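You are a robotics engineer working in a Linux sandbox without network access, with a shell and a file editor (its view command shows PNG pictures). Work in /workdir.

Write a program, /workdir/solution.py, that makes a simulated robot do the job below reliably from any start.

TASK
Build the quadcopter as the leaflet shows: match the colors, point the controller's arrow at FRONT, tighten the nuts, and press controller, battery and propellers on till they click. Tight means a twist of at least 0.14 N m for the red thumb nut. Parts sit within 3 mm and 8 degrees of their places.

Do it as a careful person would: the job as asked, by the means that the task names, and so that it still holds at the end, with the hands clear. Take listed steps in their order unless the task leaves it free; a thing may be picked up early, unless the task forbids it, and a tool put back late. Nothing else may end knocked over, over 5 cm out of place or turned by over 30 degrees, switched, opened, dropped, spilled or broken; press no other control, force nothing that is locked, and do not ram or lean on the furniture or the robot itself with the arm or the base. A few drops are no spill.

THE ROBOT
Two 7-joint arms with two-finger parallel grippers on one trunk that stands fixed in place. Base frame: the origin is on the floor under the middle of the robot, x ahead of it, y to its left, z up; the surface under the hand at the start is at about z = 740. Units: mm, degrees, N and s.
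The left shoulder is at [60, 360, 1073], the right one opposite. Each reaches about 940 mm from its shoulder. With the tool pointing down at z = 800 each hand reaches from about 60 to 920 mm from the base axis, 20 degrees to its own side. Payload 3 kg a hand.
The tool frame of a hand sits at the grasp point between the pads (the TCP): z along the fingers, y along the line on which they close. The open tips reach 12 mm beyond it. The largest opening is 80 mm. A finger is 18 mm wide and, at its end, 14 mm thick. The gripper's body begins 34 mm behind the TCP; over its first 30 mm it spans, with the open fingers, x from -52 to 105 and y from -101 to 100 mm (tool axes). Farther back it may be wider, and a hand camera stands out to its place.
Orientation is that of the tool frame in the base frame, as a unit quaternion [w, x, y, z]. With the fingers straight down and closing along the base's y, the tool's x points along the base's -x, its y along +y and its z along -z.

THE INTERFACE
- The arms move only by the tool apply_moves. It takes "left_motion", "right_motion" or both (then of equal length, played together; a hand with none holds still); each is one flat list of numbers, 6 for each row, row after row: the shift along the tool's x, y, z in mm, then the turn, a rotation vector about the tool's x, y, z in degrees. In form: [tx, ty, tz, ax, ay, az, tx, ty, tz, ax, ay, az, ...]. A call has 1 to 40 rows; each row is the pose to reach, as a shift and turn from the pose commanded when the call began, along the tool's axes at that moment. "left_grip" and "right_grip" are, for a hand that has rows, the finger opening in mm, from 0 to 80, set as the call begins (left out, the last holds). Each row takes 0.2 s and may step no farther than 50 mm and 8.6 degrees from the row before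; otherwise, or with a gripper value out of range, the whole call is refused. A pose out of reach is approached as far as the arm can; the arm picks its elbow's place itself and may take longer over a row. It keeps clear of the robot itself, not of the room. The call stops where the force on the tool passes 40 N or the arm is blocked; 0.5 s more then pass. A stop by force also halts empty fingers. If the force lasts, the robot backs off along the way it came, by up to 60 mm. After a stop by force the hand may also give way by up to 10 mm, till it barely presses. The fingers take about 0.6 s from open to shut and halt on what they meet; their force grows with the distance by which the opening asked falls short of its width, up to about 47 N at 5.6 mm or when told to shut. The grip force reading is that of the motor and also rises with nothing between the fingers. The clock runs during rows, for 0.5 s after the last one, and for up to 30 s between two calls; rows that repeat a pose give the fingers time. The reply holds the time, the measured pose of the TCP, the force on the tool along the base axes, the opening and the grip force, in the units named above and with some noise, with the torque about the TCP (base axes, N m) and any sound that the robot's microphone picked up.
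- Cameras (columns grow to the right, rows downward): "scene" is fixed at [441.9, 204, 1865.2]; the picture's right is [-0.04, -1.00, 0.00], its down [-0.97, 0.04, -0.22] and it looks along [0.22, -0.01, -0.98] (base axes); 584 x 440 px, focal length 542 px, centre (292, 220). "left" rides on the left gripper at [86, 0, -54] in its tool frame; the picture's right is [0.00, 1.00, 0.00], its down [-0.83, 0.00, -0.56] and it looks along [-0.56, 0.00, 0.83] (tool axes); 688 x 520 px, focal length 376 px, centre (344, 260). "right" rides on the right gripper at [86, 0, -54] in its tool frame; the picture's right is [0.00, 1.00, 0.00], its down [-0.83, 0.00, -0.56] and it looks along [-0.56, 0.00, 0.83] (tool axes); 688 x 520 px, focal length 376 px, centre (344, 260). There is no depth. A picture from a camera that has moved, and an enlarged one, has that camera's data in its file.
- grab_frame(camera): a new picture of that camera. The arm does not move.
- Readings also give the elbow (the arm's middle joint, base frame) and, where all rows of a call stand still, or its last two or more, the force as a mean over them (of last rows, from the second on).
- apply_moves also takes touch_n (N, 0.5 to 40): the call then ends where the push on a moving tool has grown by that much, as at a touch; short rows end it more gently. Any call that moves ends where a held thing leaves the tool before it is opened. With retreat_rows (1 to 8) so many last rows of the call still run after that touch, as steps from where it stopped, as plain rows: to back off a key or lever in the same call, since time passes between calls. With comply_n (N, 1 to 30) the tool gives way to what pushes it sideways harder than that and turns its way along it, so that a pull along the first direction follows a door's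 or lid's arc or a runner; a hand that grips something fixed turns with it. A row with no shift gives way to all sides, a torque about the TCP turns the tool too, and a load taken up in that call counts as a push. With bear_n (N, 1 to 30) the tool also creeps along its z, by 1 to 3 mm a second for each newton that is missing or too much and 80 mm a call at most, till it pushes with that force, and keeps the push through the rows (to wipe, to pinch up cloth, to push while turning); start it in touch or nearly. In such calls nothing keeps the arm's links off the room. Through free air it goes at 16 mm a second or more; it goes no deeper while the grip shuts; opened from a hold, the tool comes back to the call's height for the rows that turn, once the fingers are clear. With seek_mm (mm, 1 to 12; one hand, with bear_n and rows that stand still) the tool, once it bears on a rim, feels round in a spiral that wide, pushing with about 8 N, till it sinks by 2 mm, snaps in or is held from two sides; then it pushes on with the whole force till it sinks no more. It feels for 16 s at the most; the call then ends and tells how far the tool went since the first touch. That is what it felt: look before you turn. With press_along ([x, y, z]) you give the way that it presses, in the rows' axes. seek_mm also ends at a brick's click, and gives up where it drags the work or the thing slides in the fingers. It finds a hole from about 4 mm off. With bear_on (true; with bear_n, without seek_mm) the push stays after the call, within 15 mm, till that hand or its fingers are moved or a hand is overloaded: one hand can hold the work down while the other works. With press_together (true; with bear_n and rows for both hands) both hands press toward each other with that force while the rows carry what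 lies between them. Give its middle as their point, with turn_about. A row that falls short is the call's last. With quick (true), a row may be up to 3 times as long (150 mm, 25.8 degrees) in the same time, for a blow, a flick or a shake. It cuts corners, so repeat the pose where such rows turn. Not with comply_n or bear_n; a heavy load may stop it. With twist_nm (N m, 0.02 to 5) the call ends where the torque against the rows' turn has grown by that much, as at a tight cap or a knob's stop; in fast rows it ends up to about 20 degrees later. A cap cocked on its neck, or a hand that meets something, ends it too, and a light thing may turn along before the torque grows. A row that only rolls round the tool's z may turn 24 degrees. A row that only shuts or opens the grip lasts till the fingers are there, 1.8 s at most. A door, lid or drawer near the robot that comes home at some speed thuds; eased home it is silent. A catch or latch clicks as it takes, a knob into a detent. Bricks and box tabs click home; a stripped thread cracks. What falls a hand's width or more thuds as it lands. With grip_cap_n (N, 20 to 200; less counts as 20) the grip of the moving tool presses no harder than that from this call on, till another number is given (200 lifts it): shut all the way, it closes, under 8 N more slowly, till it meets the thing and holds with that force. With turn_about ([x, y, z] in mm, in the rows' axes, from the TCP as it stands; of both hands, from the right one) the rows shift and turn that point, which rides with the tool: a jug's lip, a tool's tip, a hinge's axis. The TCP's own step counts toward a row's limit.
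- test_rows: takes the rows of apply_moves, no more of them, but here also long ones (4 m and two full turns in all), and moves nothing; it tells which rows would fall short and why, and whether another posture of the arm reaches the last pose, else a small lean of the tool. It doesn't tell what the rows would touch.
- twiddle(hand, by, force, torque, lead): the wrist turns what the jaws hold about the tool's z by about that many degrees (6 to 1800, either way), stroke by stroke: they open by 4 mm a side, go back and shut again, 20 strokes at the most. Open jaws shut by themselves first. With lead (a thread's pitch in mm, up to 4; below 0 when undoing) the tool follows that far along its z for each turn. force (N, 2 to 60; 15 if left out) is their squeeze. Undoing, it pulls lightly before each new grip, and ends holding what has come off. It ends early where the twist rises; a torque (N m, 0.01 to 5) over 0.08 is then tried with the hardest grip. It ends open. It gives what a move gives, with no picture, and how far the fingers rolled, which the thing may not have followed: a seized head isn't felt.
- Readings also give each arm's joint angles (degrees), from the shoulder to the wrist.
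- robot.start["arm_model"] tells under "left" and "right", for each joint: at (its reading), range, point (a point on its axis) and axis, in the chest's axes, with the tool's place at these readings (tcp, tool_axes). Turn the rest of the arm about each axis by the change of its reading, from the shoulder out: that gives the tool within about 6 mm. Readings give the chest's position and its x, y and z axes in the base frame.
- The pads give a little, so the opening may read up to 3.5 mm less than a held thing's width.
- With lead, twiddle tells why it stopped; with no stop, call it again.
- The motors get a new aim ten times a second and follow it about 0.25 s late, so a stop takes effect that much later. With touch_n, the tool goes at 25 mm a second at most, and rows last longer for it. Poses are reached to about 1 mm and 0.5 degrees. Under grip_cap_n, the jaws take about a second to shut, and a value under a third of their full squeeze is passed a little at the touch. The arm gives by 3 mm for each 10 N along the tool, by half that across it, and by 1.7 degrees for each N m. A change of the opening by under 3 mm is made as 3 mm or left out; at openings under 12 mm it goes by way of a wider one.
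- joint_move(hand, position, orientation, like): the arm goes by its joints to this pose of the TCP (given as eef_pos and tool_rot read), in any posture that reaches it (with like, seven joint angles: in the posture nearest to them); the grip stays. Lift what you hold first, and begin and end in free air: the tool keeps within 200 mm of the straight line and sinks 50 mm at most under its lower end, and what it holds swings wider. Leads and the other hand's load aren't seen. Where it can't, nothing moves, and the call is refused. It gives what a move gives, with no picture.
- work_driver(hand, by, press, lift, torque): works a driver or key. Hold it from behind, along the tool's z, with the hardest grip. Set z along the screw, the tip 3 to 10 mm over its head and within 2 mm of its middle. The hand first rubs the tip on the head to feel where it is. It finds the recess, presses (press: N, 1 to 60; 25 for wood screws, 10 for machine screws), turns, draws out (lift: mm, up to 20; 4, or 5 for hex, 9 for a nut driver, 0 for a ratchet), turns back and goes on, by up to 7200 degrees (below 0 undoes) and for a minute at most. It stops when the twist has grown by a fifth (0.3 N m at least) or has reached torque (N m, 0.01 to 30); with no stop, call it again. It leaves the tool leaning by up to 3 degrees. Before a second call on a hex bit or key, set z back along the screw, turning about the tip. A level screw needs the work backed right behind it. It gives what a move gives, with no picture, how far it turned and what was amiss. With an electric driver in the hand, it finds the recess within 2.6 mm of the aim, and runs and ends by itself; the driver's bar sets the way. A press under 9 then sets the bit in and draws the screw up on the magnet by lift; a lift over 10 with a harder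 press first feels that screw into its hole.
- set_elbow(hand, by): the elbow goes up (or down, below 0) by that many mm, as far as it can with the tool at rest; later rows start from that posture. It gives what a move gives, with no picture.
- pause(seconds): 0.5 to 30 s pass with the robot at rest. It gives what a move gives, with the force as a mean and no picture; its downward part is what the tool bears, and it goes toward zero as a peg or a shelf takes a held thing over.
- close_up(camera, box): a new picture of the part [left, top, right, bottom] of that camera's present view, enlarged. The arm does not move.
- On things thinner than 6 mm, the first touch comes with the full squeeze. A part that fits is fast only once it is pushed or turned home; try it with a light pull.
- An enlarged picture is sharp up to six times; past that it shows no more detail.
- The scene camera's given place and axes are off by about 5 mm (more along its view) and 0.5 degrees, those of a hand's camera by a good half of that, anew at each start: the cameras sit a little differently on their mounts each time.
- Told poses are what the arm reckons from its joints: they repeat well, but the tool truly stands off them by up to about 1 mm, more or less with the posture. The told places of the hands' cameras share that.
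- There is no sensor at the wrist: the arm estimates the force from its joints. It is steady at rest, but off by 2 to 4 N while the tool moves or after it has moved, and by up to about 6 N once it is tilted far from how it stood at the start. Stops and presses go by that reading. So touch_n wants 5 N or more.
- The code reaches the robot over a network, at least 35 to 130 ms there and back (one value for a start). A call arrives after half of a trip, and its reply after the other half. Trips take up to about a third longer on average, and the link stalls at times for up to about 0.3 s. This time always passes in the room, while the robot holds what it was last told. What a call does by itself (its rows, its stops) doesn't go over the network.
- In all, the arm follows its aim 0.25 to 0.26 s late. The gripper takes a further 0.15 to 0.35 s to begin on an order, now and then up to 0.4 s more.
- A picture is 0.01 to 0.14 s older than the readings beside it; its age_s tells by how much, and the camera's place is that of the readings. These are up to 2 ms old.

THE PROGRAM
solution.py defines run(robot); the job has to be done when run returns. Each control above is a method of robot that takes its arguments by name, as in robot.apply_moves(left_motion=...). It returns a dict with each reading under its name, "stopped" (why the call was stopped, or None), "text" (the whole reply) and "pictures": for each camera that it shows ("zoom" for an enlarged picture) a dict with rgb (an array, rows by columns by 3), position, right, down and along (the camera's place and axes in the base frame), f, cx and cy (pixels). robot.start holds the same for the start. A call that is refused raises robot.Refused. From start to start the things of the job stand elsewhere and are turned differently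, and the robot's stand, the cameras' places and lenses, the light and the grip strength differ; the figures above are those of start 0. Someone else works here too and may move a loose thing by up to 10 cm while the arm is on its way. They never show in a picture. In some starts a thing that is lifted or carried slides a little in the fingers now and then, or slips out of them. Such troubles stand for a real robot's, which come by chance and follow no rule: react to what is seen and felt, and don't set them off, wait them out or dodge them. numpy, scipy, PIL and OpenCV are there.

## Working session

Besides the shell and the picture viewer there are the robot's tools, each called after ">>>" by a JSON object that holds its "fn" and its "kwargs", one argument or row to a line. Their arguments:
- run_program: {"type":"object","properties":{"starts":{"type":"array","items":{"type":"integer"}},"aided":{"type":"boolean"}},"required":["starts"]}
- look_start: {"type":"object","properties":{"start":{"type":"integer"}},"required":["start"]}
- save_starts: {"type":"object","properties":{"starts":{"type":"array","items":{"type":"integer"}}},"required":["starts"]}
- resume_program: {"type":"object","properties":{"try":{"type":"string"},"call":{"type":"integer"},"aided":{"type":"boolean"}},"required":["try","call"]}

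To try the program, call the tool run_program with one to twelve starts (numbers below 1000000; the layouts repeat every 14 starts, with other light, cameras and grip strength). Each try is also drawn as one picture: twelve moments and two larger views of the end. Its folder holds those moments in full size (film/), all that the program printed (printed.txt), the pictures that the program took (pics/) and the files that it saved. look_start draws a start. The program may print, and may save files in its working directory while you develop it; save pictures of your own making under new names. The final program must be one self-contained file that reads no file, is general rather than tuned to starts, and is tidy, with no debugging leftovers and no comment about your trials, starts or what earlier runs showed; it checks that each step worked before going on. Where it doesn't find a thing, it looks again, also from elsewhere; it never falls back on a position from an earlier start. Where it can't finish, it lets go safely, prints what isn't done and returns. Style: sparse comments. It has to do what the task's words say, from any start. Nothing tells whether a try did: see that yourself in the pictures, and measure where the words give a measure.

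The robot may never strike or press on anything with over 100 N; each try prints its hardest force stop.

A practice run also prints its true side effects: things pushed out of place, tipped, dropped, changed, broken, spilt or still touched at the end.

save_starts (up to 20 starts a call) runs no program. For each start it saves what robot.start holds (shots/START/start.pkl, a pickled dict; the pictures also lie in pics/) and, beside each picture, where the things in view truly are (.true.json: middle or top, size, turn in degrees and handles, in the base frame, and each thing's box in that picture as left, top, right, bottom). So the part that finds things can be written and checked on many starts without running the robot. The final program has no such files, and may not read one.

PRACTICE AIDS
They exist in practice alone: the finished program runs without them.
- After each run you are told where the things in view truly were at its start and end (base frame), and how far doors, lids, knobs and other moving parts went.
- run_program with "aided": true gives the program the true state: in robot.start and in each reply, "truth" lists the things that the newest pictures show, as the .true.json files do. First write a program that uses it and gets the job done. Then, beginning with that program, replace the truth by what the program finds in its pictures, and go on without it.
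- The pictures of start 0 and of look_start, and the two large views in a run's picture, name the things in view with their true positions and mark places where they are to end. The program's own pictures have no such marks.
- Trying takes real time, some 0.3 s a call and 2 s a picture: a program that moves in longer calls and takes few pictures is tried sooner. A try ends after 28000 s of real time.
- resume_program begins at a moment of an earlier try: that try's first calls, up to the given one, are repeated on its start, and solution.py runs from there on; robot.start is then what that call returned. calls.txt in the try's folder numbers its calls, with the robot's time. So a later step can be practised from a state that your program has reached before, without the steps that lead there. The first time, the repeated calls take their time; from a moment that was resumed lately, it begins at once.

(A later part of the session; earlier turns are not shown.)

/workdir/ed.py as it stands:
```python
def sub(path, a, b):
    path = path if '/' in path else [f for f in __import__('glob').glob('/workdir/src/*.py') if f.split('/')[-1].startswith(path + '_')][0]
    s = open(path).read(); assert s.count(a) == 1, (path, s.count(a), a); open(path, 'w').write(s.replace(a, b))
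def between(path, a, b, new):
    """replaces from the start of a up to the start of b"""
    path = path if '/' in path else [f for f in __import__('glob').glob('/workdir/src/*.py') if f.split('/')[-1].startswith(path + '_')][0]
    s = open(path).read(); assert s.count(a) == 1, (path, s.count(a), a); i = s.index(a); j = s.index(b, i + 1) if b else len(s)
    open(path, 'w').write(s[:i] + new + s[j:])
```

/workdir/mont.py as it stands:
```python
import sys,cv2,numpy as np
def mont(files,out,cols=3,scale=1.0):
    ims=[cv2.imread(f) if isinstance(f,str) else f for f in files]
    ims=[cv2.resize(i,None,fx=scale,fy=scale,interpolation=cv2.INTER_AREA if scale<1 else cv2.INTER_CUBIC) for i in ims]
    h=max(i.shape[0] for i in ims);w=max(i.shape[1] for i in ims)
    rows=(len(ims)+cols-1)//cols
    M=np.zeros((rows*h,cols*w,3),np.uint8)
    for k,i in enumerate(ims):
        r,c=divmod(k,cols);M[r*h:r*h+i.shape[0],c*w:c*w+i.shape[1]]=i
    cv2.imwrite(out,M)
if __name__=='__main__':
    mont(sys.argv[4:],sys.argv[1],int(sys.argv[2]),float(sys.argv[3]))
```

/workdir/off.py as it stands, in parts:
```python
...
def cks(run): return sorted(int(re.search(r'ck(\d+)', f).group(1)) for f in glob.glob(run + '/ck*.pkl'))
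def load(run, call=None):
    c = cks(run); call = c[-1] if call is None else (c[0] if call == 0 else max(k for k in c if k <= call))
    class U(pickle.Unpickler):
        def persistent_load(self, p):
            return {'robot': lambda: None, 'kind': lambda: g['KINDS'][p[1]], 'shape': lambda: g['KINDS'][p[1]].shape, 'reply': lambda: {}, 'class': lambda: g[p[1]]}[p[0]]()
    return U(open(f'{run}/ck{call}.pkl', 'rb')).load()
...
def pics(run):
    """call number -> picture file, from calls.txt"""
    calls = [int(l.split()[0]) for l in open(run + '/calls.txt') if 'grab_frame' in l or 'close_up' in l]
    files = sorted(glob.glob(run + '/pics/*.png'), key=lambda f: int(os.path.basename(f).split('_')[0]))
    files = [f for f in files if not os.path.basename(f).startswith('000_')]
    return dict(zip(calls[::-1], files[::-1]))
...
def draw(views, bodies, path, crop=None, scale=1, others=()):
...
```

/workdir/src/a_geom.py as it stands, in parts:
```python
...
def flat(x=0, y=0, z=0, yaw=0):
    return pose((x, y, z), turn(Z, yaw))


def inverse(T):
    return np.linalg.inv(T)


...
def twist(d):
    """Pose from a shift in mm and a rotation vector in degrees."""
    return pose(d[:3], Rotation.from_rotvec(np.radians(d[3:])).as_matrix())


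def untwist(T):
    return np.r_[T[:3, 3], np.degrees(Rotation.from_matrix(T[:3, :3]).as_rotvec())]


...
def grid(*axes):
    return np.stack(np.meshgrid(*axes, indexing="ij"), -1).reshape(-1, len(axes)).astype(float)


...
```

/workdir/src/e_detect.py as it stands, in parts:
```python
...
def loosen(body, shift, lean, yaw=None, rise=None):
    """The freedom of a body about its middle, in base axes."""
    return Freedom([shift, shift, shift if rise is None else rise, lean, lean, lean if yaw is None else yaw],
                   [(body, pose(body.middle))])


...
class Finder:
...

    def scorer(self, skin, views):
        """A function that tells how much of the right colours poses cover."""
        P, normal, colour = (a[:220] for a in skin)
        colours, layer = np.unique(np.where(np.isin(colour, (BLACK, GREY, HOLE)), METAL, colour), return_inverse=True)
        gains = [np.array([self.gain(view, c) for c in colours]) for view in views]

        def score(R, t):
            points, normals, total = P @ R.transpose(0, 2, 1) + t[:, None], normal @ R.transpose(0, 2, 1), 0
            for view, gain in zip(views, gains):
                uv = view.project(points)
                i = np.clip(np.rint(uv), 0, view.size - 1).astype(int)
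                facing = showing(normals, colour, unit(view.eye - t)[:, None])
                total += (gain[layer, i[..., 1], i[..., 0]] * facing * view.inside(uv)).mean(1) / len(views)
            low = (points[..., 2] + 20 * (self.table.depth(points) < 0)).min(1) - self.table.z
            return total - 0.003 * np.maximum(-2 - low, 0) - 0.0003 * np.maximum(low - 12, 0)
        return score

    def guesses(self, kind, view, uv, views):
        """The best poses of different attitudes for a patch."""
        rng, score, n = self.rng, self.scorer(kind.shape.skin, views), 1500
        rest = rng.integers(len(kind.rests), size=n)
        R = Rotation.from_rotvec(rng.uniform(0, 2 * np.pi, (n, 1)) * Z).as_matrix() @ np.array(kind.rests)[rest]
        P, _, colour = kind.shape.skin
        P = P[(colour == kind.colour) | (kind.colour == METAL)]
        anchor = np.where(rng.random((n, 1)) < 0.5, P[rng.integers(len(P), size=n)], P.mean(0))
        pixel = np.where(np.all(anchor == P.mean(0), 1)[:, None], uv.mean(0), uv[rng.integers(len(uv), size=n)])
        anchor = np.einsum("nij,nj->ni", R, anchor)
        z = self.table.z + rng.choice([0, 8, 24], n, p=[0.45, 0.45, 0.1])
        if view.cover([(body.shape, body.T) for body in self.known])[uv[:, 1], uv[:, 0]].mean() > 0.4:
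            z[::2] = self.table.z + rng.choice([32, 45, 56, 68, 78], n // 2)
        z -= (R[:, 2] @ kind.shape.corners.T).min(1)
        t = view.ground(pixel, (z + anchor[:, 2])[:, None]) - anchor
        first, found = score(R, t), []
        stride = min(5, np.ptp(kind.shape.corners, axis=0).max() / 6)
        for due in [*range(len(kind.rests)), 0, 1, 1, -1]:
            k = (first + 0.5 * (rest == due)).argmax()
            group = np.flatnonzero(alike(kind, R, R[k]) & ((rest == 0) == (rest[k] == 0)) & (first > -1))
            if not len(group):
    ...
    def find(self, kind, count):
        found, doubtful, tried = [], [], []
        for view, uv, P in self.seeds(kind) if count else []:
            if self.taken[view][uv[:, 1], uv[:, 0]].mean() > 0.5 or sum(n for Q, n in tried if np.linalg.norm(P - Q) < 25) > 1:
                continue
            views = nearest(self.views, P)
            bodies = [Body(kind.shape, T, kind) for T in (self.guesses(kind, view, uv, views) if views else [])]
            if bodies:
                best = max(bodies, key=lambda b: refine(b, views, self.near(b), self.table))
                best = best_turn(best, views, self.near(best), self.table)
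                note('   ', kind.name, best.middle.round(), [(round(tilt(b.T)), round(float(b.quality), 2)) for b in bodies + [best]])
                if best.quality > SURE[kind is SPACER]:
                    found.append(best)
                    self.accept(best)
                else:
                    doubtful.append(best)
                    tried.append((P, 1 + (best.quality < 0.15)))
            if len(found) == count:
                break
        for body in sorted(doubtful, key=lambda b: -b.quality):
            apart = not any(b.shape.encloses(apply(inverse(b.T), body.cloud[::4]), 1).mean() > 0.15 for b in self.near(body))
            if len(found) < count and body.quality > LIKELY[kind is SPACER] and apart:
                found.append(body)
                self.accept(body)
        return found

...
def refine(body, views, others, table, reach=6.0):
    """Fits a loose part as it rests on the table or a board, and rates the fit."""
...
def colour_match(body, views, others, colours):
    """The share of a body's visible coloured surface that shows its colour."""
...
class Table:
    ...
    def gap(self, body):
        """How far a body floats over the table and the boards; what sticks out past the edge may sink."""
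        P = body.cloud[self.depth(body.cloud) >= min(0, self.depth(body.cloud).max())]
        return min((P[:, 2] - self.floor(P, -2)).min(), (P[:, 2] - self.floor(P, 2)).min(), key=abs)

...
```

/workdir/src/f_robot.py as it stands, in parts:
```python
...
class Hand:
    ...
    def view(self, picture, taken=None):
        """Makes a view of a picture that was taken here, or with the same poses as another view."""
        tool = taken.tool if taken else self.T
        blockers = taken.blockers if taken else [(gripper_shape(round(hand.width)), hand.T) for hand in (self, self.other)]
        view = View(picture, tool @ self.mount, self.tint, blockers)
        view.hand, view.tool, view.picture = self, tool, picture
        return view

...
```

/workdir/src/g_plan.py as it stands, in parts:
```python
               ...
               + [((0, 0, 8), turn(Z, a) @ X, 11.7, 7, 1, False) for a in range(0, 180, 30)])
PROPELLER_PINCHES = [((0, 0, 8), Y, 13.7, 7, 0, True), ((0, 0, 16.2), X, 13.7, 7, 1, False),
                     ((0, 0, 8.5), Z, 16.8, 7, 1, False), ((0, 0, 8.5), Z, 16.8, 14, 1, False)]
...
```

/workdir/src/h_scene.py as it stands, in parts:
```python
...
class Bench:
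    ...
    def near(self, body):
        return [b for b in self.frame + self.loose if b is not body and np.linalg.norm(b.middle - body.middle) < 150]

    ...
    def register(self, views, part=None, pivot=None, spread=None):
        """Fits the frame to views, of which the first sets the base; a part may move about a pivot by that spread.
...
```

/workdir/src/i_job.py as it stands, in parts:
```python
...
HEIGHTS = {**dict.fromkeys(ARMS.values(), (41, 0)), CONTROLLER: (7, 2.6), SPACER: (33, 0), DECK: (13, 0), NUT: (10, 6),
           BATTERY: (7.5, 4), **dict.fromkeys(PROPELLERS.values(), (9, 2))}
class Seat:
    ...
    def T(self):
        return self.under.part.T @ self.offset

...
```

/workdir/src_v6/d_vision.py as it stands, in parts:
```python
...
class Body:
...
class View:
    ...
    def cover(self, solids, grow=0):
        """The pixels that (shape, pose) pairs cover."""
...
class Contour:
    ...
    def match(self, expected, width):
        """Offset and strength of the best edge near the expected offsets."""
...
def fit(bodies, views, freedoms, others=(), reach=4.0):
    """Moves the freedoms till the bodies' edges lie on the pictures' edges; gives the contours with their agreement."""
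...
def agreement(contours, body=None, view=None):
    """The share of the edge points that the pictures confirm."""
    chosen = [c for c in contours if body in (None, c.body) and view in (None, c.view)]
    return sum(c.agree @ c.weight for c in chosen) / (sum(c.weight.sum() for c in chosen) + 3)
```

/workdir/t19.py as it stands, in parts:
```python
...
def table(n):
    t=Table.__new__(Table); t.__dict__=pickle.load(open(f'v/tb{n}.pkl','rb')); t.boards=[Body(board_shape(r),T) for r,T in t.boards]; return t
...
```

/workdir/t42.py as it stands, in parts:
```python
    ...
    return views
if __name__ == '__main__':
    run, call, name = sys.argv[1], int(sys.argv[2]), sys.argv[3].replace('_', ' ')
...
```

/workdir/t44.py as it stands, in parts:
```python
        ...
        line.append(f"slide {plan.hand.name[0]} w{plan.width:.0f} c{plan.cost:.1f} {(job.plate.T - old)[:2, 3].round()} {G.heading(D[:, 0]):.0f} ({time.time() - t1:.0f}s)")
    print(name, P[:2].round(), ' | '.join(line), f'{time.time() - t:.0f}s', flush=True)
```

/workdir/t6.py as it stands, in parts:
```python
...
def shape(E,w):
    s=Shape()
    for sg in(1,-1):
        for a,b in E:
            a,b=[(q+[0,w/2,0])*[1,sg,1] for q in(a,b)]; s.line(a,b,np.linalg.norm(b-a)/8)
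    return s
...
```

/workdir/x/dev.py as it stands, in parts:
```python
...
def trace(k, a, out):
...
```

```bash
cd /workdir && sed -n 14,40p runs/030_start116/dev.txt | cut -c1-190; python3 mont.py v/a.png 1 0.7 runs/030_start116/s0184_exam.jpg runs/030_start116/s0157_exam.jpg runs/030_start123/s1240_pick.jpg; grep -n "DROP\|TROUBLE\|plan \|grip\|pick" runs/030_start123/dev.txt | tail -42 | head -24 | cut -c1-170
```

```text
[74 141s 265 c41] examine blue arm [579. 519. 757.] [(array([579., 519., 758.]), 0.81, 98)]
[75 143s 266 c41] site 0.4 0.4 [640.  16.]
[75 143s 298 c53] plan orange arm left 0.4 True [761. 467. 777.] 0 17.8 tilts 0 0
[79 158s 312 c54]   pick orange arm 0.45 [ -49.  -102.9    0.1    2.3   -2.6  -60.3]
[80 161s 314 c54] site 0.4 0.4 [640.  16.]
[86 169s 330 c57] examine orange arm [729. 400. 776.] [(array([729., 400., 775.]), 0.67, 170)]
[87 173s 333 c58] site 0.4 0.4 [640.  16.]
[87 173s 333 c58] plan blue arm left 1.7 True [638. 358. 767.] 14 17.8 tilts 1 15
[92 184s 340 c58]   pick blue arm 0.8 [ 0.2  0.4 -0.6  0.5  0.3 -0. ]
[95 190s 343 c58]   grip 17.1 17.8 [ 0.3  0.1 -0.5 -0.3 -0.   0. ]
[97 191s 346 c58]   holds 0.86 [-0.1 -0.1  0.1 -0.1  0.1 -0.1]
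[102 198s 353 c58]   holds 0.81 [-0.  -0.1 -0.  -0.1  0.1 -0. ]
[104 200s 355 c59]   holds 0.78 [-0.9 -0.  -1.8  0.   1.7 -0.1]
[106 201s 358 c59]   holds 0.79 [-0.2  0.  -0.   0.   0.3  0. ]
[108 203s 360 c59]   holds 0.76 [-0. -0. -0. -0.  0. -0.]
[110 205s 362 c59]   holds 0.82 [ 0.1  0.   0.  -0.  -0.1  0. ]
[111 207s 364 c59] DROP blue arm [596.5  32.1 843.2]
[113 209s 366 c59] TROUBLE the blue arm slipped out of the fingers (dev)
[146 264s 410 c65] survey [('blue arm', 0.8, 98), ('orange a', 0.76, 174), ('blue arm', 0.8, 97)] []
[146 264s 410 c65]   loose [('blue arm', [579, 520, 757], 98), ('orange a', [728, 400, 775], 174), ('blue arm', [579, 31, 767], 97)]
[157 296s 431 c67] examine plate [639.  14. 772.] [(array([640.,  15., 773.]), 0.91, 0)]
[158 298s 433 c67] site inf 2.6 [690.  16.]
[162 303s 437 c67]   pick plate 0.86 [-0.1 -0.1 -0.3  0.  -0.  -0. ]
[165 310s 441 c67]   grip 15.5 15.8 [ 0.5  0.1  0.5 -0.  -0.   0. ]
[167 311s 443 c67]   holds 0.8 [ 0.   0.1  0.1 -0.1  0.1 -0.1]
[171 315s 449 c68]   holds 0.88 [ 0.1 -0.  -0.  -0.  -0.2  0.1]
[175 319s 453 c68]   put 17.4 [-1.1 -0.7  0.6] 0
307:[907 1452s 1717 c213]   grip 33.7 33.6 [ 0.4  0.2 -0.6 -0.3  0.1  0.3]
326:[954 1513s 1896 c222] plan orange propeller right 1.6 True [ 818. -311.  756.] 0 13.7 tilts 0 0
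327:[958 1518s 1900 c222]   pick orange propeller 0.96 [-0.4 -0.1  0.1  0.   0.   0.1]
328:[961 1525s 1905 c222]   grip 12.9 13.7 [-0.1  0.5 -0.2 -0.   0.3  0.1]
330:[965 1529s 1910 c223] DROP orange propeller [ 805.8 -250.6  798.3]
331:[967 1532s 1912 c223] TROUBLE the orange propeller slipped out of the fingers (dev)
337:[1009 1600s 1972 c232] plan blue propeller right 1.8 True [ 813. -194.  756.] 0 13.7 tilts 0 0
338:[1013 1603s 1975 c232]   pick blue propeller 0.98 [-0.1 -0.5 -0.  -0.   0.  -0. ]
339:[1016 1609s 1978 c232]   grip 12.9 13.7 [ 0.3 -0.4  0.1 -0.   0.  -0. ]
354:[1049 1653s 2115 c257] plan orange propeller right 8.0 False [ 805. -242.  756.] 0 13.7 tilts 22 22
355:[1053 1677s 2130 c257]   pick orange propeller 0.83 [ 1.  -0.1 -0.1 -0.  -0.   0.2]
356:[1056 1683s 2134 c257]   grip 0.0 13.7 [-0.2 -1.  -3.6  0.3 -0.   0. ]
357:[1056 1683s 2134 c257] TROUBLE the orange propeller is not in the fingers as it should be
362:[1097 1748s 2208 c276] plan orange propeller right 10.1 False [ 816. -253.  756.] 0 13.7 tilts 30 30
363:[1101 1768s 2222 c276]   pick orange propeller 0.69 [ 0.5  0.6  0.2  0.  -0.   0.1]
364:[1104 1775s 2227 c276]   grip 0.0 13.7 [ 0.   0.8 -2.9 -0.1  0.1  0.3]
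365:[1104 1775s 2227 c276] TROUBLE the orange propeller is not in the fingers as it should be
370:[1147 1857s 2310 c294] plan orange propeller right 7.8 False [ 816. -251.  756.] 0 13.7 tilts 23 23
371:[1151 1873s 2319 c294]   pick orange propeller 0.78 [ 0.   0.   0.   0.  -0.   0.2]
372:[1154 1879s 2324 c294]   grip 0.0 13.7 [-0.6 -0.7 -3.9 -0.   0.1  0. ]
373:[1154 1879s 2324 c294] TROUBLE the orange propeller is not in the fingers as it should be
379:[1199 1954s 2386 c299]   grip 26.7 27.6 [ 0.4 -0.1 -0.3  0.1 -0.3  0.2]
387:[1236 2010s 2471 c318] plan orange propeller right 10.1 False [ 817. -250.  756.] 0 13.7 tilts 30 30
388:[1240 2030s 2482 c319]   pick orange propeller 0.77 [ 0.2  0.1  0.   0.  -0.   0.1]
```

View /workdir/v/a.png

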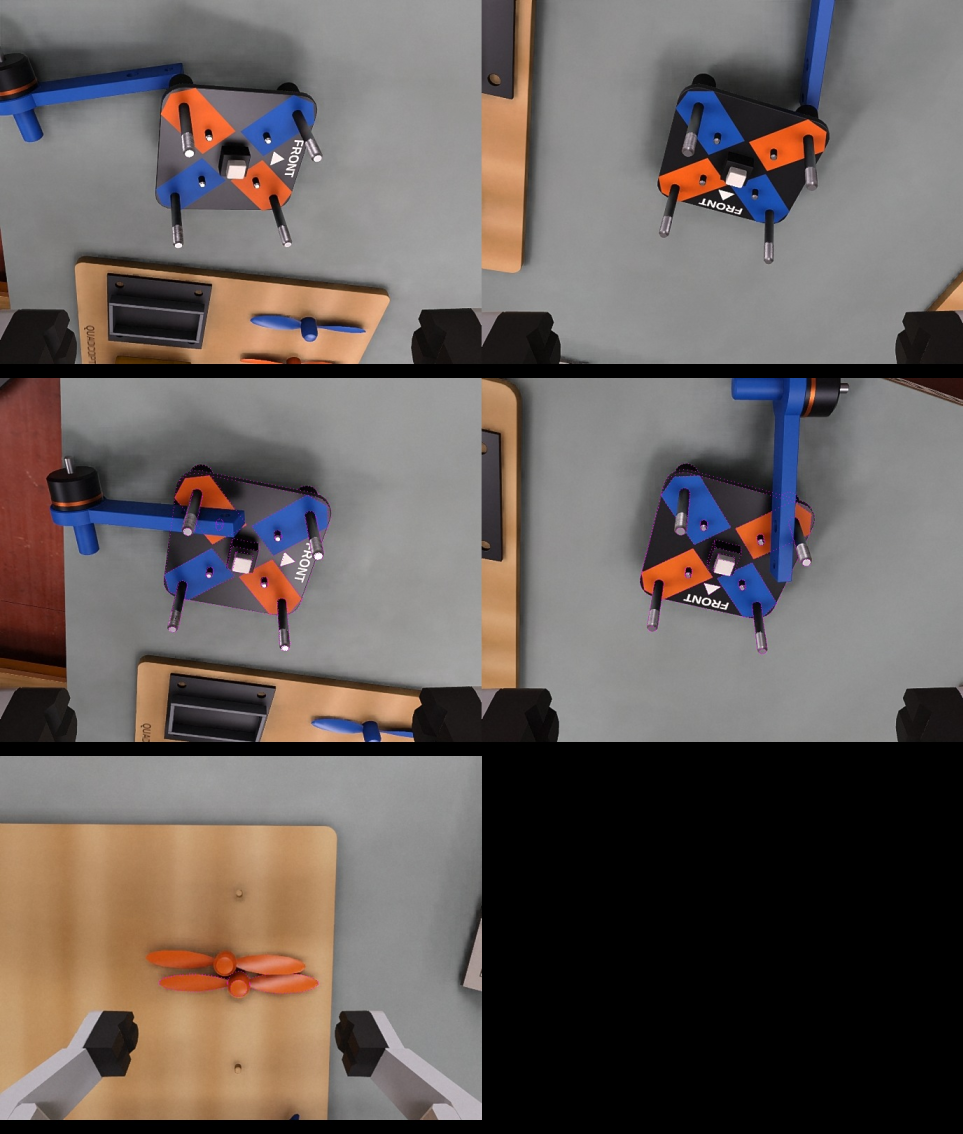

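```bash
cd /workdir && sed -n '1054,1056p;1102,1104p;1152,1154p' runs/030_start123/trace.txt | cut -c1-200; grep -n "DROP\|TROUBLE\|plan \|grip\|slide\|examine" runs/030_start121/dev.txt | tail -52 | head -44 | cut -c1-150
```

```text
1054 1678.4 apply_moves {'right_motion': '3rows', 'right_grip': 23.7} -> [805.7, -238.1, 819.0] yaw 90.6 lean [-22.5  -0.3] w 23.4 F [-2.1, 1.7, 0.1] q [10, 61, 6, 61, -30, 67, -63] 
1055 1681.5 apply_moves {'right_motion': '12rows', 'touch_n': 7.0} -> [806.5, -237.5, 774.3] yaw 90.6 lean [-22.5  -0.3] w 23.4 F [-0.9, 1.5, -0.9] q [11, 66, 6, 58, -30, 65, -62] 
1056 1682.9 apply_moves {'right_motion': '1rows', 'right_grip': 0.0} -> [806.8, -236.4, 777.3] yaw 90.6 lean [-22.4  -0.5] w 0.0 F [-1.7, 2.7, 4.3] q [11, 66, 6, 58, -30, 65, -62] 
1102 1770.3 apply_moves {'right_motion': '3rows', 'right_grip': 23.7} -> [815.4, -259.3, 819.2] yaw -87.9 lean [29.7  1. ] w 24.1 F [-2.4, 0.8, 0.3] q [0, 59, 2, 66, 33, 60, 71] 
1103 1773.5 apply_moves {'right_motion': '13rows', 'touch_n': 7.0} -> [815.3, -259.4, 773.0] yaw -88.5 lean [30.1  1. ] w 24.1 F [-2.1, 0.5, 0.0] q [0, 64, 2, 63, 34, 58, 70] 
1104 1774.8 apply_moves {'right_motion': '1rows', 'right_grip': 0.0} -> [816.2, -260.7, 776.0] yaw -88.5 lean [30.1  0.8] w 0.0 F [-2.0, -0.5, 6.1] q [0, 64, 2, 63, 34, 58, 70] 
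1152 1874.2 apply_moves {'right_motion': '3rows', 'right_grip': 23.7} -> [815.8, -255.0, 818.4] yaw 91.6 lean [22.4  0.7] w 23.8 F [-1.7, 0.3, 0.0] q [-14, 62, 28, 68, -2, 54, -90] 
1153 1877.3 apply_moves {'right_motion': '12rows', 'touch_n': 7.0} -> [816.7, -255.0, 774.9] yaw 91.6 lean [22.4  0.7] w 23.8 F [-1.6, 1.3, 0.7] q [-13, 67, 27, 65, -3, 52, -92] 
1154 1878.8 apply_moves {'right_motion': '1rows', 'right_grip': 0.0} -> [817.1, -256.0, 777.9] yaw 91.6 lean [22.5  0.6] w 0.0 F [-2.3, -0.3, 5.0] q [-13, 66, 27, 65, -3, 52, -92] 
507:[1644 2596s 3018 c416]   grip 0.0 13.7 [-0.5 -0.1 -3.3  0.2 -0.1 -0. ]
508:[1644 2596s 3018 c416] TROUBLE the blue propeller is not in the fingers as it should be
512:[1678 2656s 3069 c425] plan orange propeller right 20.9 False [ 794. -263.  756.] 100 16.8 tilts 12 0
514:[1684 2670s 3091 c439] plan blue propeller right 13.4 False [ 808. -252.  756.] 0 13.7 tilts 8 8
516:[1691 2697s 3107 c439]   grip 0.0 13.7 [ 1.3  0.8 -4.3 -0.3  0.2 -0.2]
517:[1691 2697s 3107 c439] TROUBLE the blue propeller is not in the fingers as it should be
521:[1724 2744s 3159 c457] plan blue propeller right 8.4 True [ 809. -252.  755.] 0 13.7 tilts 0 0
523:[1731 2768s 3172 c457]   grip 13.0 13.7 [ 0.4 -0.2 -0.2 -0.  -0.1  0.1]
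525:[1737 2779s 3185 c457] DROP blue propeller [773.  -54.7 828.9]
526:[1739 2781s 3187 c457] TROUBLE the blue propeller slipped out of the fingers (dev)
530:[1773 2826s 3225 c463] slide left 27.6 0.1 [695. -95. 772.] [103. -94.  -0.   0.   0.  -0.] [-11. 140.  -0.]
533:[1786 2850s 3242 c464]   grip 26.9 27.6 [ 0.5  0.3  0.1  0.2 -0.1  0. ]
537:[1817 2905s 3306 c467] TROUBLE the frame is not where it was
545:[1857 2976s 3362 c474] examine blue propeller [830. -73. 747.] [(array([830., -73., 747.]), 0.65, 89)]
546:[1864 2988s 3371 c475] examine orange propeller [ 797. -253.  755.] [(array([ 797., -254.,  755.]), 0.65, 89)]
547:[1865 2990s 3379 c482] plan orange propeller right 8.8 False [ 797. -254.  755.] 89 13.7 tilts 14 45
549:[1872 3007s 3390 c482]   grip 12.8 13.7 [-0.7 -0.3  0.2  0.  -0.   0. ]
553:[1889 3030s 3412 c483] examine orange propeller [ 655. -558.  750.] [(array([ 656., -564.,  748.]), 0.86, 0)]
554:[1890 3032s 3413 c483] plan orange propeller right 0.8 True [ 656. -564.  748.] 0 13.7 tilts 0 0
556:[1897 3040s 3419 c484]   grip 13.0 13.7 [-0.  -0.2 -0.  -0.3 -0.1 -0.1]
558:[1903 3049s 3428 c484] DROP orange propeller [ 662.3 -529.3  793.5]
559:[1905 3052s 3430 c484] TROUBLE the orange propeller slipped out of the fingers (dev)
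566:[1943 3111s 3483 c496] examine blue propeller [829. -73. 749.] [(array([831., -73., 747.]), 0.67, 89)]
567:[1950 3124s 3492 c497] examine orange propeller [ 666. -512.  747.] [(array([ 667., -512.,  747.]), 0.63, 90)]
568:[1951 3125s 3499 c503] plan orange propeller right 8.9 False [ 667. -512.  747.] 90 13.7 tilts 8 52
571:[1959 3145s 3510 c503]   grip 12.8 13.7 [ 0.1  0.3 -0.4  0.1 -0.1 -0.2]
575:[1977 3176s 3536 c505] examine orange propeller [ 655. -558.  750.] [(array([ 656., -550.,  748.]), 0.85, 0)]
576:[1978 3178s 3537 c505] plan orange propeller right 0.8 True [ 656. -550.  748.] 0 13.7 tilts 0 0
578:[1985 3187s 3544 c505]   grip 13.1 13.7 [ 0.4 -0.6  0.3 -0.3  0.1 -0.1]
592:[2009 3222s 3609 c509] slide right 27.6 0.9 [682.  40. 772.] [73. 68.  0. -0.  0. -0.] [  -3. -100.    0.]
594:[2018 3238s 3622 c510]   grip 26.9 27.6 [-0.2  0.3 -0.1 -0.1 -0.1 -0. ]
601:[2052 3304s 3690 c516] TROUBLE no way was found to take the blue propeller
608:[2084 3355s 3731 c522] TROUBLE no way was found to take the blue propeller
612:[2116 3395s 3764 c525] slide right 27.6 0.0 [677. -56. 772.] [-15.  13.  -0.  -0.  -0.   0.] [  1. -20.  -0.]
615:[2126 3414s 3780 c526]   grip 26.9 27.6 [-0.1 -0.   0.4  0.1  0.1  0.1]
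619:[2160 3479s 3857 c529] TROUBLE no way was found to take the blue propeller
626:[2192 3530s 3896 c535] slide left 27.6 0.1 [678. -72. 772.] [  41. -136.   -0.    0.    0.  -20.] [ 63. 128.   0.]
628:[2202 3551s 3912 c535]   grip 26.9 27.6 [-0.  -0.4  0.2 -0.3  0.1 -0.3]
635:[2231 3590s 3970 c541] slide right 27.6 1.7 [706.  26. 772.] [53. 93.  0. -0. -0. 20.] [  -6. -107.    0.]
637:[2240 3612s 3985 c541]   grip 26.9 27.6 [-0.1  0.  -0.1 -0.2 -0.1  0.3]
644:[2273 3676s 4069 c553] plan blue propeller right 22.1 False [830. -73. 746.] 92 16.8 tilts 22 22
646:[2280 3695s 4080 c553]   grip 16.6 16.8 [ 0.   0.7 -0.3  0.2  0.1  0.1]
650:[2300 3728s 4114 c554] examine blue propeller [ 655. -558.  747.] [(array([ 655., -559.,  747.]), 0.71, 91)]
651:[2301 3730s 4121 c560] plan blue propeller right 9.0 False [ 655. -559.  747.] 91 13.7 tilts 16 45
```

```bash
cd /workdir && grep -n "DROP\|TROUBLE\|plan \|slide\|examine\|  in " runs/030_start117/dev.txt | sed -n 14,70p | cut -c1-150 | awk '!/  in /{print; n=0} /  in /{if (n++<1) print}'; tail -5 runs/030_start117/dev.txt | cut -c1-200
```

```text
106:[288 417s 622 c70]   in [-0.18  0.5  -0.15  0.25  0.04 -0.  ] [-1.7 -0.4  3.4]
109:[293 422s 629 c72] plan spacer left 0.8 True [760. 407. 757.] 0 12.9 tilts 0 0
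114:[306 448s 652 c72] DROP spacer [643.8  65.5 823.5]
115:[308 451s 654 c72] TROUBLE the spacer slipped out of the fingers (dev)
119:[352 561s 763 c97] examine spacer [640.  54. 757.] []
120:[353 564s 766 c98] plan spacer left 0.8 True [778. 442. 749.] 0 12.9 tilts 0 0
126:[367 589s 790 c98] TROUBLE the spacer slipped out of the fingers
130:[405 651s 849 c110] examine spacer [656. 187. 754.] [(array([656., 188., 754.]), 0.99, 90)]
131:[406 653s 852 c111] plan spacer left 1.0 True [611. 340. 758.] 0 12.9 tilts 0 0
139:[429 687s 894 c113]   in [ 0.44  0.34 -0.38  0.03 -0.    0.  ] [-2.4 -0.8  5.1]
142:[434 693s 956 c150] plan spacer left 4.1 True [642.  62. 749.] 0 12.9 tilts 7 7
146:[446 748s 996 c150] DROP spacer [611.1 -29.4 842.1]
147:[448 750s 998 c150] TROUBLE the spacer slipped out of the fingers (dev)
152:[489 825s 1094 c176] examine spacer [761. 415. 755.] []
153:[496 843s 1113 c180] examine spacer [620. -50. 755.] []
154:[504 862s 1129 c182] examine spacer [694.  34. 755.] []
156:[516 885s 1146 c185] examine spacer [643.  -1. 772.] [(array([538., 129., 749.]), 0.6, 0)]
159:[517 889s 1150 c187] plan spacer left 1.2 True [538. 129. 749.] 0 12.9 tilts 0 0
160:[524 904s 1161 c187] TROUBLE the spacer is not where it was
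164:[564 996s 1249 c209] examine spacer [ 989. -129.  746.] []
165:[565 998s 1287 c227] plan spacer left 11.5 False [656. 187. 754.] 90 12.9 tilts 30 51
175:[585 1044s 1322 c228] examine spacer [671. 281. 753.] [(array([674., 278., 754.]), 0.87, 90)]
176:[586 1046s 1342 c245] plan spacer left 11.6 False [674. 278. 754.] 90 12.9 tilts 30 51
183:[613 1113s 1396 c246] examine spacer [673. 528. 751.] [(array([675., 532., 750.]), 0.9, 0)]
184:[614 1114s 1398 c246] plan spacer left 0.8 True [675. 532. 750.] 0 12.9 tilts 0 0
195:[642 1154s 1450 c247]   in [-0.38  0.41 19.96 -0.03  0.06  0.  ] [-1.3 -1.2  1.4]
223:[693 1251s 1753 c254] TROUBLE the spacer does not go in
231:[749 1361s 1869 c278] examine spacer [721.  67. 755.] []
233:[756 1374s 1881 c281] examine spacer [763. 414. 755.] []
234:[763 1388s 1891 c282] examine spacer [ 810. -200.  755.] []
235:[771 1404s 1904 c285] examine spacer [641.   8. 773.] []
238:[772 1408s 1908 c286] slide right 17.8 0.2 [641.   8. 773.] [-81.  88.  -1.  -0.  -0.   0.] [  -3. -120.   -0.]
249:[827 1520s 2017 c312] examine spacer [520.  10. 749.] []
250:[828 1524s 2019 c312] plan spacer left 1.5 True [674. 532. 749.] 0 12.9 tilts 0 0
265:[855 1570s 2080 c317]   in [-0.15  0.49 19.55  0.03 -0.04  0.  ] [ 0.8 -2.2  1. ]
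294:[909 1673s 2397 c324] TROUBLE the spacer does not go in
303:[964 1798s 2508 c346] examine spacer [ 989. -128.  747.] []
304:[965 1800s 2510 c346] plan spacer left 1.4 True [674. 531. 749.] 0 12.9 tilts 0 0
308:[978 1823s 2530 c347] DROP spacer [635.8 106.4 789.8]
309:[980 1825s 2532 c347] TROUBLE the spacer slipped out of the fingers (dev)
316:[1024 1912s 2620 c377] examine spacer [649.  96. 746.] [(array([650.,  97., 746.]), 0.73, 90)]
318:[1036 1932s 2636 c380] examine spacer [ 725. -204.  746.] [(array([ 691., -152.,  749.]), 0.56, 0)]
319:[1037 1937s 2659 c400] plan spacer left 14.2 False [650.  97. 746.] 90 12.9 tilts 0 0
325:[1062 1993s 2700 c402] examine spacer [673. 528. 746.] [(array([670., 527., 747.]), 1.06, 90)]
326:[1063 1995s 2722 c421] plan spacer left 9.5 False [670. 527. 747.] 90 12.9 tilts 30 51
332:[1075 2035s 2749 c421] TROUBLE the spacer slipped out of the fingers
335:[1115 2121s 2836 c450] examine spacer [729. -37. 755.] []
336:[1121 2134s 2847 c454] examine spacer [ 724. -205.  755.] []
337:[1127 2146s 2859 c456] examine spacer [641. -47. 755.] []
[1279 2453s 3296 c495]   grip 11.9 12.9 [ 0.  -0.  -0.1 -0.2 -0.2  0.1]
[1281 2454s 3299 c495]   holds 0.86 [ 0.7  0.4 -0.3  0.  -0.3  0. ]
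[1285 2466s 3311 c495] DROP spacer [ 606.3 -116.1  849.5]
[1287 2468s 3314 c495] TROUBLE the spacer slipped out of the fingers (dev)
[1300 2491s 3327 c496] END mem 370
```

```bash
cd /workdir && sed -n 533,540p runs/030_start121/dev.txt | cut -c1-160; python3 - <<'EOF'
from ed import *
sub('g', '((0, 0, 16.2), X, 13.7, 7, 1, False)', '((0, 0, 10.5), X, 13.7, 10, 0.5, False)')
sub('e', '''    def scorer(self, skin, views):
        """A function that tells how much of the right colours poses cover."""''', '''    def scorer(self, skin, views, ceiling=12):
        """A function that tells how much of the right colours poses cover; they are to lie between table and ceiling."""''')
sub('e', 'np.maximum(low - 12, 0)', 'np.maximum(low - ceiling, 0)')
sub('e', '''        rng, score, n = self.rng, self.scorer(kind.shape.skin, views), 1500
''', '''        piled = view.cover([(body.shape, body.T) for body in self.known])[uv[:, 1], uv[:, 0]].mean() > 0.4
        rng, score, n = self.rng, self.scorer(kind.shape.skin, views, 80 if piled else 12), 1500
''')
sub('e', '''        if view.cover([(body.shape, body.T) for body in self.known])[uv[:, 1], uv[:, 0]].mean() > 0.4:
''', '''        if piled:
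''')
sub('e', '''key=lambda b: refine(b, views, self.near(b), self.table))
''', '''key=lambda b: refine(b, views, self.near(b), self.table, 6 + 8 * (self.table.gap(b) > 20)))
''')
EOF
python3 t42.py runs/030_start115 1017 battery; python3 t42.py runs/030_start120 900 battery;  python3 t42.py runs/030_start120 939 battery; python3 t42.py runs/030_start115 1064 battery
```

```text
[1786 2850s 3242 c464]   grip 26.9 27.6 [ 0.5  0.3  0.1  0.2 -0.1  0. ]
[1817 2905s 3304 c465] follow 0 [-3.   0.1 -0.   0.   0.  -1.8] 0.26
[1817 2905s 3304 c465] follow 1 [-3.  -4.3 -0.8  0.1  0.1 -4.9] 0.4
[1817 2905s 3306 c467] follow 2 [-2.9 -4.3 -0.6  0.   0.1 -5. ] 0.4
[1817 2905s 3306 c467] TROUBLE the frame is not where it was
[1848 2953s 3341 c468] follow 0 [-3.  -3.4 -0.   0.   0.  -3.1] 0.34
[1848 2953s 3342 c469] follow 1 [-2.4 -4.6 -0.1 -0.1 -0.  -5.9] 0.5
[1848 2953s 3343 c470] follow 2 [-2.4 -4.5 -0.1 -0.1 -0.  -5.9] 0.5
seed 6258 [662.25  26.72 755.25] 138.0
seed 5759 [623.68 -39.16 755.25] 102.0
    battery [643.  15. 814.] [(0, 0.39), (1, 0.34), (132, 0.06), (0, 0.1), (12, 0.08), (11, -0.0), (0, 0.39)]
    battery [639.  15. 814.] [(0, 0.21), (37, -0.03), (118, 0.07), (0, 0.1), (5, -0.02), (32, 0.05), (0, 0.21)]
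[]
seed 9126 [703.28  97.03 754.82] 129.0
seed 3478 [686.5   43.36 754.82] 111.0
    battery [691.  80. 787.] [(0, 0.18), (12, 0.05), (70, 0.04), (0, 0.07), (31, 0.03), (19, 0.04), (62, 0.07), (0, 0.18)]
    battery [681.  92. 788.] [(0, 0.13), (22, 0.1), (87, 0.11), (0, 0.15), (10, 0.03), (17, 0.13), (123, 0.05), (0, 0.15)]
[]
seed 3224 [693.03  50.27 754.82] 120.0
seed 19977 [720.78 101.84 754.82] 147.0
    battery [681.  93. 787.] [(0, 0.14), (22, 0.08), (127, 0.11), (0, 0.14), (30, 0.05), (14, 0.02), (52, 0.11), (0, 0.14)]
    battery [681.  93. 787.] [(0, 0.17), (22, 0.03), (66, 0.12), (0, 0.06), (5, 0.04), (8, 0.09), (114, 0.01), (0, 0.17)]
[]
seed 7405 [667.23 168.77 755.25] 144.0
    battery [654. 162. 799.] [(0, 0.09), (19, 0.1), (90, 0.12), (0, 0.0), (15, 0.11), (12, 0.09), (126, 0.13), (126, 0.13)]
[]
```

```bash
cd /workdir && cat > t48.py <<'EOF'
import off, re, sys, glob, time, numpy as np
g = off.g; G = type('G', (), g)
def views_at(run, job, call):
    calls = [int(l.split()[0]) for l in open(run + '/trace.txt') if int(l.split()[0]) <= call and ('close_up' in l or 'grab_frame' in l)][-2:]
    return [off.view(run, job, c) for c in calls]
if __name__ == '__main__':
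  for run in sys.argv[1:]:
    done = set()
    for l in open(run + '/dev.txt'):
        m = re.match(r'\[(\d+) .*\] examine (.*?) \[ *(\S+) +(\S+) +(\S+?) *\]', l)
        if not m or m[2] == 'plate': continue
        call = int(m[1]); job = off.load(run, min(c for c in off.cks(run) if c >= call) if max(off.cks(run)) >= call else call)
        if not job.built or np.linalg.norm(np.array([float(m[3]), float(m[4])]) - job.plate.T[:2, 3]) > 45: continue
        seats = next(ss for ss in job.steps if not all(s.done for s in ss))
        views = views_at(run, job, call); t = time.time(); out = []
        for seat in seats:
            if seat.part is not None: continue
            entry, rest = G.HEIGHTS[seat.kind]
            tries = [G.Body(seat.kind.shape, seat.T @ G.twist([x, y, z, z > rest, 0, a]), seat.kind) for x, y, z, a in np.r_[G.grid((0,), (0,), (rest,), (-12, 0, 12)), G.grid((-8, 0, 8), (-8, 0, 8), (entry,), (0,))]]
            b = max(tries, key=lambda b: G.refine(b, views, job.near(b), job.table, 12))
            out.append((round(float(b.quality), 2), tries.index(b), G.untwist(G.inverse(seat.T) @ b.T).round().astype(int).tolist()))
        print(run[-3:], call, seats[0].kind.name, out, f'{time.time() - t:.0f}s', flush=True)
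EOF
(python3 t48.py runs/030_start{115,120,117} > o1.txt 2>&1 & python3 t48.py runs/030_start{112,113,114,119,121,123} > o2.txt 2>&1 & wait); cat o1.txt o2.txt
```

```text
115 1017 battery [(0.58, 0, [-1, 0, 5, 0, 0, 1])] 1s
115 1064 battery [(0.5, 0, [0, -1, 6, 0, 0, 0])] 1s
115 1121 battery [(0.5, 0, [0, 0, 5, 0, 0, 1])] 1s
115 1166 battery [(0.5, 2, [0, 0, 5, 0, 0, 1])] 1s
115 1213 battery [(0.49, 2, [0, -1, 6, 0, 0, 1])] 1s
115 1271 battery [(0.51, 0, [0, -1, 6, 0, 0, 1])] 1s
120 900 battery [(0.4, 5, [0, -1, 6, 0, 3, 0])] 1s
120 939 battery [(0.44, 8, [0, 0, 6, 0, 3, 0])] 1s
120 977 battery [(0.44, 8, [1, 0, 6, 0, 3, 0])] 1s
120 1026 battery [(0.49, 11, [1, 1, 5, 0, 2, 0])] 1s
120 1061 battery [(0.44, 5, [0, 0, 6, 0, 2, 0])] 1s
120 1103 battery [(0.46, 6, [0, 0, 6, 0, 2, 0])] 1s
120 1144 battery [(0.46, 4, [0, 0, 5, 0, 2, 0])] 1s
120 1179 battery [(0.48, 5, [1, 0, 5, 0, 2, 0])] 1s
117 516 spacer [(0.54, 2, [-1, -1, 0, 0, 0, 12]), (0.45, 5, [-9, 8, 18, 1, 0, 0])] 1s
117 771 spacer [(0.76, 1, [-1, 0, 0, 0, 0, 0]), (0.1, 1, [7, -2, -3, 0, 0, 0])] 1s
117 1133 spacer [(0.53, 0, [0, -1, -1, 0, 0, -12]), (0.49, 8, [-9, 9, 22, 1, 0, 0])] 1s
113 506 nut [(0.0, 0, [3, 1, 13, 0, 0, -12]), (0.0, 2, [-4, 2, 14, 0, 0, 12]), (0.0, 2, [5, 7, -1, 0, 0, 12]), (0.0, 1, [-8, 8, 11, 0, 0, 0])] 3s
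```

```bash
cd /workdir && cat > t49.py <<'EOF'
import off, t48, cv2, numpy as np
g = off.g; G = type('G', (), g)
ims = []
for run, call, k in [('runs/030_start120', 900, 0), ('runs/030_start117', 516, 0), ('runs/030_start117', 1133, 0)]:
    job = off.load(run, min(c for c in off.cks(run) if c >= call)); views = t48.views_at(run, job, call)
    seat = [s for s in next(ss for ss in job.steps if not all(s.done for s in ss)) if s.part is None][k]
    job.register(views)
    b = G.Body(seat.kind.shape, seat.T @ G.flat(z=G.HEIGHTS[seat.kind][1]), seat.kind)
    q = G.refine(b, views, job.near(b), job.table, 12)
    c = G.fit([b], views, [G.loosen(b, 0.1, 0.1)], job.near(b), 2)
    print(q, G.agreement(c), G.colour_match(b, views, job.near(b), [b.kind.colour]), G.untwist(G.inverse(seat.T) @ b.T))
    off.draw(views, [b], 'v/r.png', crop=110, scale=2, others=job.near(b)); ims.append(cv2.imread('v/r.png'))
cv2.imwrite('v/a.png', np.vstack(ims))
EOF
python3 t49.py; sed -n 75,258p src/d_vision.py
```

```text
0.4073936231195639 0.5231298806624062 0.5840454831766915 [ 0.38  0.39  5.07 -0.01  0.03 -0.65]
0.5236256323380527 0.5298393772329603 0.9714924182063103 [-0.35 -0.73 -0.47  0.   -0.   -0.17]
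0.5439023234816898 0.5529163463713485 0.9735412012875938 [ 0.09 -0.59 -0.57  0.   -0.    0.19]

    def square(self, mm):
        """A kernel about that wide on the table."""
        far = (self.eye[2] - 750) / max(-self.T[2, 2], 0.3)
        return np.ones((2 * int(mm / 2 * self.f / far + 0.5) + 1,) * 2, np.uint8)

    def map(self, colour):
        """Likeness of each pixel to a colour. Metal mirrors its surroundings: any colourless oddity counts for it."""
        if colour not in self.maps:
            if colour == METAL:
                grey = np.clip(self.rgb[..., 1], 0, 255).astype(np.uint8)
                contrast = cv2.absdiff(grey, cv2.medianBlur(grey, min(len(self.square(34)), 199)))
                odd = np.maximum(1 - self.map(TABLE), ramp(contrast.astype(np.float32), 22, 38))
                like = cv2.morphologyEx(odd * self.map(GREY) * (1 - self.map(WOOD)), cv2.MORPH_CLOSE, self.square(3))
            else:
                like = likeness(cv2.GaussianBlur(self.rgb, (0, 0), 0.7), colour)
            self.maps[colour] = np.rint(255 * like).astype(np.uint8)
        return self.maps[colour] / np.float32(255)

    def blocked(self):
        return self.cover(self.blockers, 2)

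    def cover(self, solids, grow=0):
        """The pixels that (shape, pose) pairs cover."""
        mask = np.zeros(self.rgb.shape[:2], np.uint8)
        for shape, T in solids:
            for corners in shape.points:
                P = apply(T, corners)
                if ((P - self.eye) @ self.T[:3, 2]).min() > 10:
                    cv2.fillConvexPoly(mask, cv2.convexHull(np.rint(self.project(P)).astype(np.int32)), 1)
        return cv2.dilate(mask, np.ones((2 * grow + 1,) * 2, np.uint8)) > 0

    def pick(self, image, P):
        """The image's values where points show, and 0 outside it."""
        uv = self.project(P)
        i = np.clip(np.rint(uv), 0, self.size - 1).astype(int)
        return image[i[..., 1], i[..., 0]] * self.inside(uv)

    def sample(self, uv):
        rows = uv.reshape(len(uv), -1, 2).astype(np.float32)
        found = cv2.remap(self.rgb, rows, None, cv2.INTER_LINEAR, borderMode=cv2.BORDER_REPLICATE)
        return found.reshape(uv.shape[:-1] + (3,))


class Contour:
    """The visible edge points of a body in a view, each with the evidence for an edge along its normal."""

    def __init__(self, body, view, scene, reach):
        self.body, self.view = body, view
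        P, tangent = body.shape.edges(apply(inverse(body.T), view.eye))
        P, tangent = apply(body.T, P), tangent @ body.T[:3, :3].T
        uv = view.project(P)
        along = view.project(P + 0.1 * tangent) - uv
        span = np.linalg.norm(P - view.eye, axis=1)
        self.scale = view.f / np.median(span)
        i = np.flatnonzero(view.inside(uv, 4) & (np.linalg.norm(along, axis=1) > 0.025 * self.scale))
        solids = [(b.shape, b.T) for b in scene] + view.blockers
        i = i[cast(view.eye, unit(P[i] - view.eye), solids)[0] > span[i] - 0.6]
        along = unit(along[i])
        normal = np.c_[along[:, 1], -along[:, 0]]
        gap = max(2.0, 0.45 * self.scale)
        sides = cast(view.eye, view.rays(np.r_[uv[i] - gap * normal, uv[i] + gap * normal]), solids)[1].reshape(2, -1)
        keep = (sides != ROBOT).all(0)
        self.index, self.normal, along, sides = i[keep], normal[keep], along[keep], sides[:, keep]
        self.P, self.uv = P[self.index], uv[self.index]
        self.count = len(self.P)
        if not self.count:
            return
        half = int(np.clip(reach * self.scale, 3, 70))
        self.offsets = np.arange(-half, half + 1.0)
        steps = np.arange(-half - 4, half + 5)[None, :, None, None]
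        spread = np.array([-1, 0, 1])[None, None, :, None] * max(1.0, 0.4 * self.scale)
        profile = view.sample(self.uv[:, None, None] + steps * self.normal[:, None, None]
                              + spread * along[:, None, None]).mean(2)
        self.slope = np.linalg.norm(ndimage.gaussian_filter1d(profile, 1.0, axis=1, order=1), axis=2)[:, 4:-4]
        self.score = self.slope / (self.slope + 5)
        same = sides[0] == sides[1]
        for colour in range(ORANGE, GREY):
            for side in (0, 1):
                k = np.flatnonzero(sides[side] == colour)
                if len(k):
                    like = likeness(profile[k], colour)
                    near, far = (like[:, 1:-7], like[:, 7:-1])[::1 - 2 * side]
                    vague = same[k] | (colour >= WHITE) & np.isin(sides[1 - side, k], (NONE, GREY, METAL, HOLE))
                    self.score[k] *= 0.2 + 0.8 * near * np.where(vague[:, None], 1, 1 - far)
        self.weight = np.where(same, 0.25, 1.0)

    def jacobian(self, frame):
        """Pixels along each normal for each mm and degree of a twist in frame."""
        R = self.view.T[:3, :3]
        c = (self.P - self.view.eye) @ R
        pull = np.c_[self.normal, -(self.normal * c[:, :2]).sum(1) / c[:, 2]] * self.view.f / c[:, 2:] @ R.T
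        axes = frame[:3, :3]
        return np.c_[pull @ axes, np.radians(np.cross(self.P - frame[:3, 3], pull)) @ axes]

    def match(self, expected, width):
        """Offset and strength of the best edge near the expected offsets."""
        g = self.slope
        peak = np.zeros_like(g, bool)
        peak[:, 1:-1] = (g[:, 1:-1] >= g[:, :-2]) & (g[:, 1:-1] > g[:, 2:])
        near = np.exp(-0.5 * ((self.offsets - expected[:, None]) / width) ** 2)
        k = np.clip((self.score * peak * near).argmax(1), 1, g.shape[1] - 2)
        i = np.arange(self.count)
        a, b, c = g[i, k - 1], g[i, k], g[i, k + 1]
        fine = np.clip(0.5 * (a - c) / np.minimum(a - 2 * b + c, -1e-6), -0.5, 0.5)
        return self.offsets[k] + fine, self.score[i, k] * peak[i, k]


class Freedom:
    """One unknown twist with its prior spread, shared by (body or view, frame) pairs."""

    def __init__(self, sigma, members):
        self.sigma, self.members, self.total = np.maximum(sigma, 1e-3), members, np.zeros(6)

    def move(self, d):
        self.total += d
        for thing, frame in self.members:
            thing.T = frame @ twist(d) @ inverse(frame) @ thing.T

    def jacobian(self, contour):
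        J = np.zeros((contour.count, 6))
        for thing, frame in self.members:
            if thing is contour.body or thing is contour.view:
                J += contour.jacobian(frame) * (1 if thing is contour.body else -1)
        return J


def search(contours, jacobians, sigma, start, rng):
    """The twist under which the most edge evidence lines up, by shrinking random search."""
    tables = [ndimage.maximum_filter1d(c.score, 2 * int(0.3 * c.scale + 0.5) + 1, axis=1) * c.weight[:, None]
              for c in contours]
    best = np.zeros((1, len(sigma)))
    for spread in (1.0, 0.5, 0.25, 0.12, 0.06):
        D = np.r_[best, best[rng.integers(len(best), size=700)] + rng.normal(size=(700, len(sigma))) * sigma * spread]
        total = np.zeros(len(D))
        for c, J, table in zip(contours, jacobians, tables):
            i = np.arange(0, c.count, 1 + c.count // 400)
            k = np.clip(np.rint(D @ J[i].T - c.offsets[0]), 0, table.shape[1] - 1).astype(int)
            blurred = ndimage.gaussian_filter1d(table[i], max(0.3, spread * c.scale), axis=1)
            blurred[:, [0, -1]] = 0
            total += blurred[np.arange(len(i)), k].sum(1) * c.count / len(i)
        total *= 1 - 0.004 * (((D + start) / sigma) ** 2).sum(1)
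        best = D[np.argsort(-total)[:12]]
    return best[0]


def fit(bodies, views, freedoms, others=(), reach=4.0):
    """Moves the freedoms till the bodies' edges lie on the pictures' edges; gives the contours with their agreement."""
    rng = np.random.default_rng(0)
    sigma = np.concatenate([f.sigma for f in freedoms])
    scene = list(bodies) + list(others)
    for span in [r for r in (reach, reach / 2.5) if r > 2] + [1.5, 1.0]:
        contours = [c for c in (Contour(b, v, scene, span) for b in bodies for v in views) if c.count]
        if not contours:
            break
        jacobians = [np.hstack([f.jacobian(c) for f in freedoms]) for c in contours]
        start = np.concatenate([f.total for f in freedoms])
        d = np.zeros(len(sigma))
        if span > 2:
            d = search(contours, jacobians, sigma * span / reach, start * span / reach, rng)
        for _ in range(5):
            H, rhs = np.diag(sigma ** -2.0), -(start + d) / sigma ** 2
            for c, J in zip(contours, jacobians):
                noise = max(0.6, 0.15 * c.scale)
                offset, strength = c.match(J @ d, noise * (3 + span))
                c.error = offset - J @ d
                c.trust = c.weight * strength / (1 + (c.error / (noise * (0.5 + span / 2))) ** 2) ** 2
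                c.agree = ramp(strength, 0.12, 0.35) * (np.abs(c.error) < 2.2 * noise)
                w = c.trust / (2 * noise) ** 2
                H += J.T @ (J * w[:, None])
                rhs += J.T @ (c.error * w)
            d += np.linalg.solve(H, rhs)
        for freedom, part in zip(freedoms, d.reshape(-1, 6)):
            freedom.move(part)
    return contours


def agreement(contours, body=None, view=None):
    """The share of the edge points that the pictures confirm."""
    chosen = [c for c in contours if body in (None, c.body) and view in (None, c.view)]
    return sum(c.agree @ c.weight for c in chosen) / (sum(c.weight.sum() for c in chosen) + 3)
```

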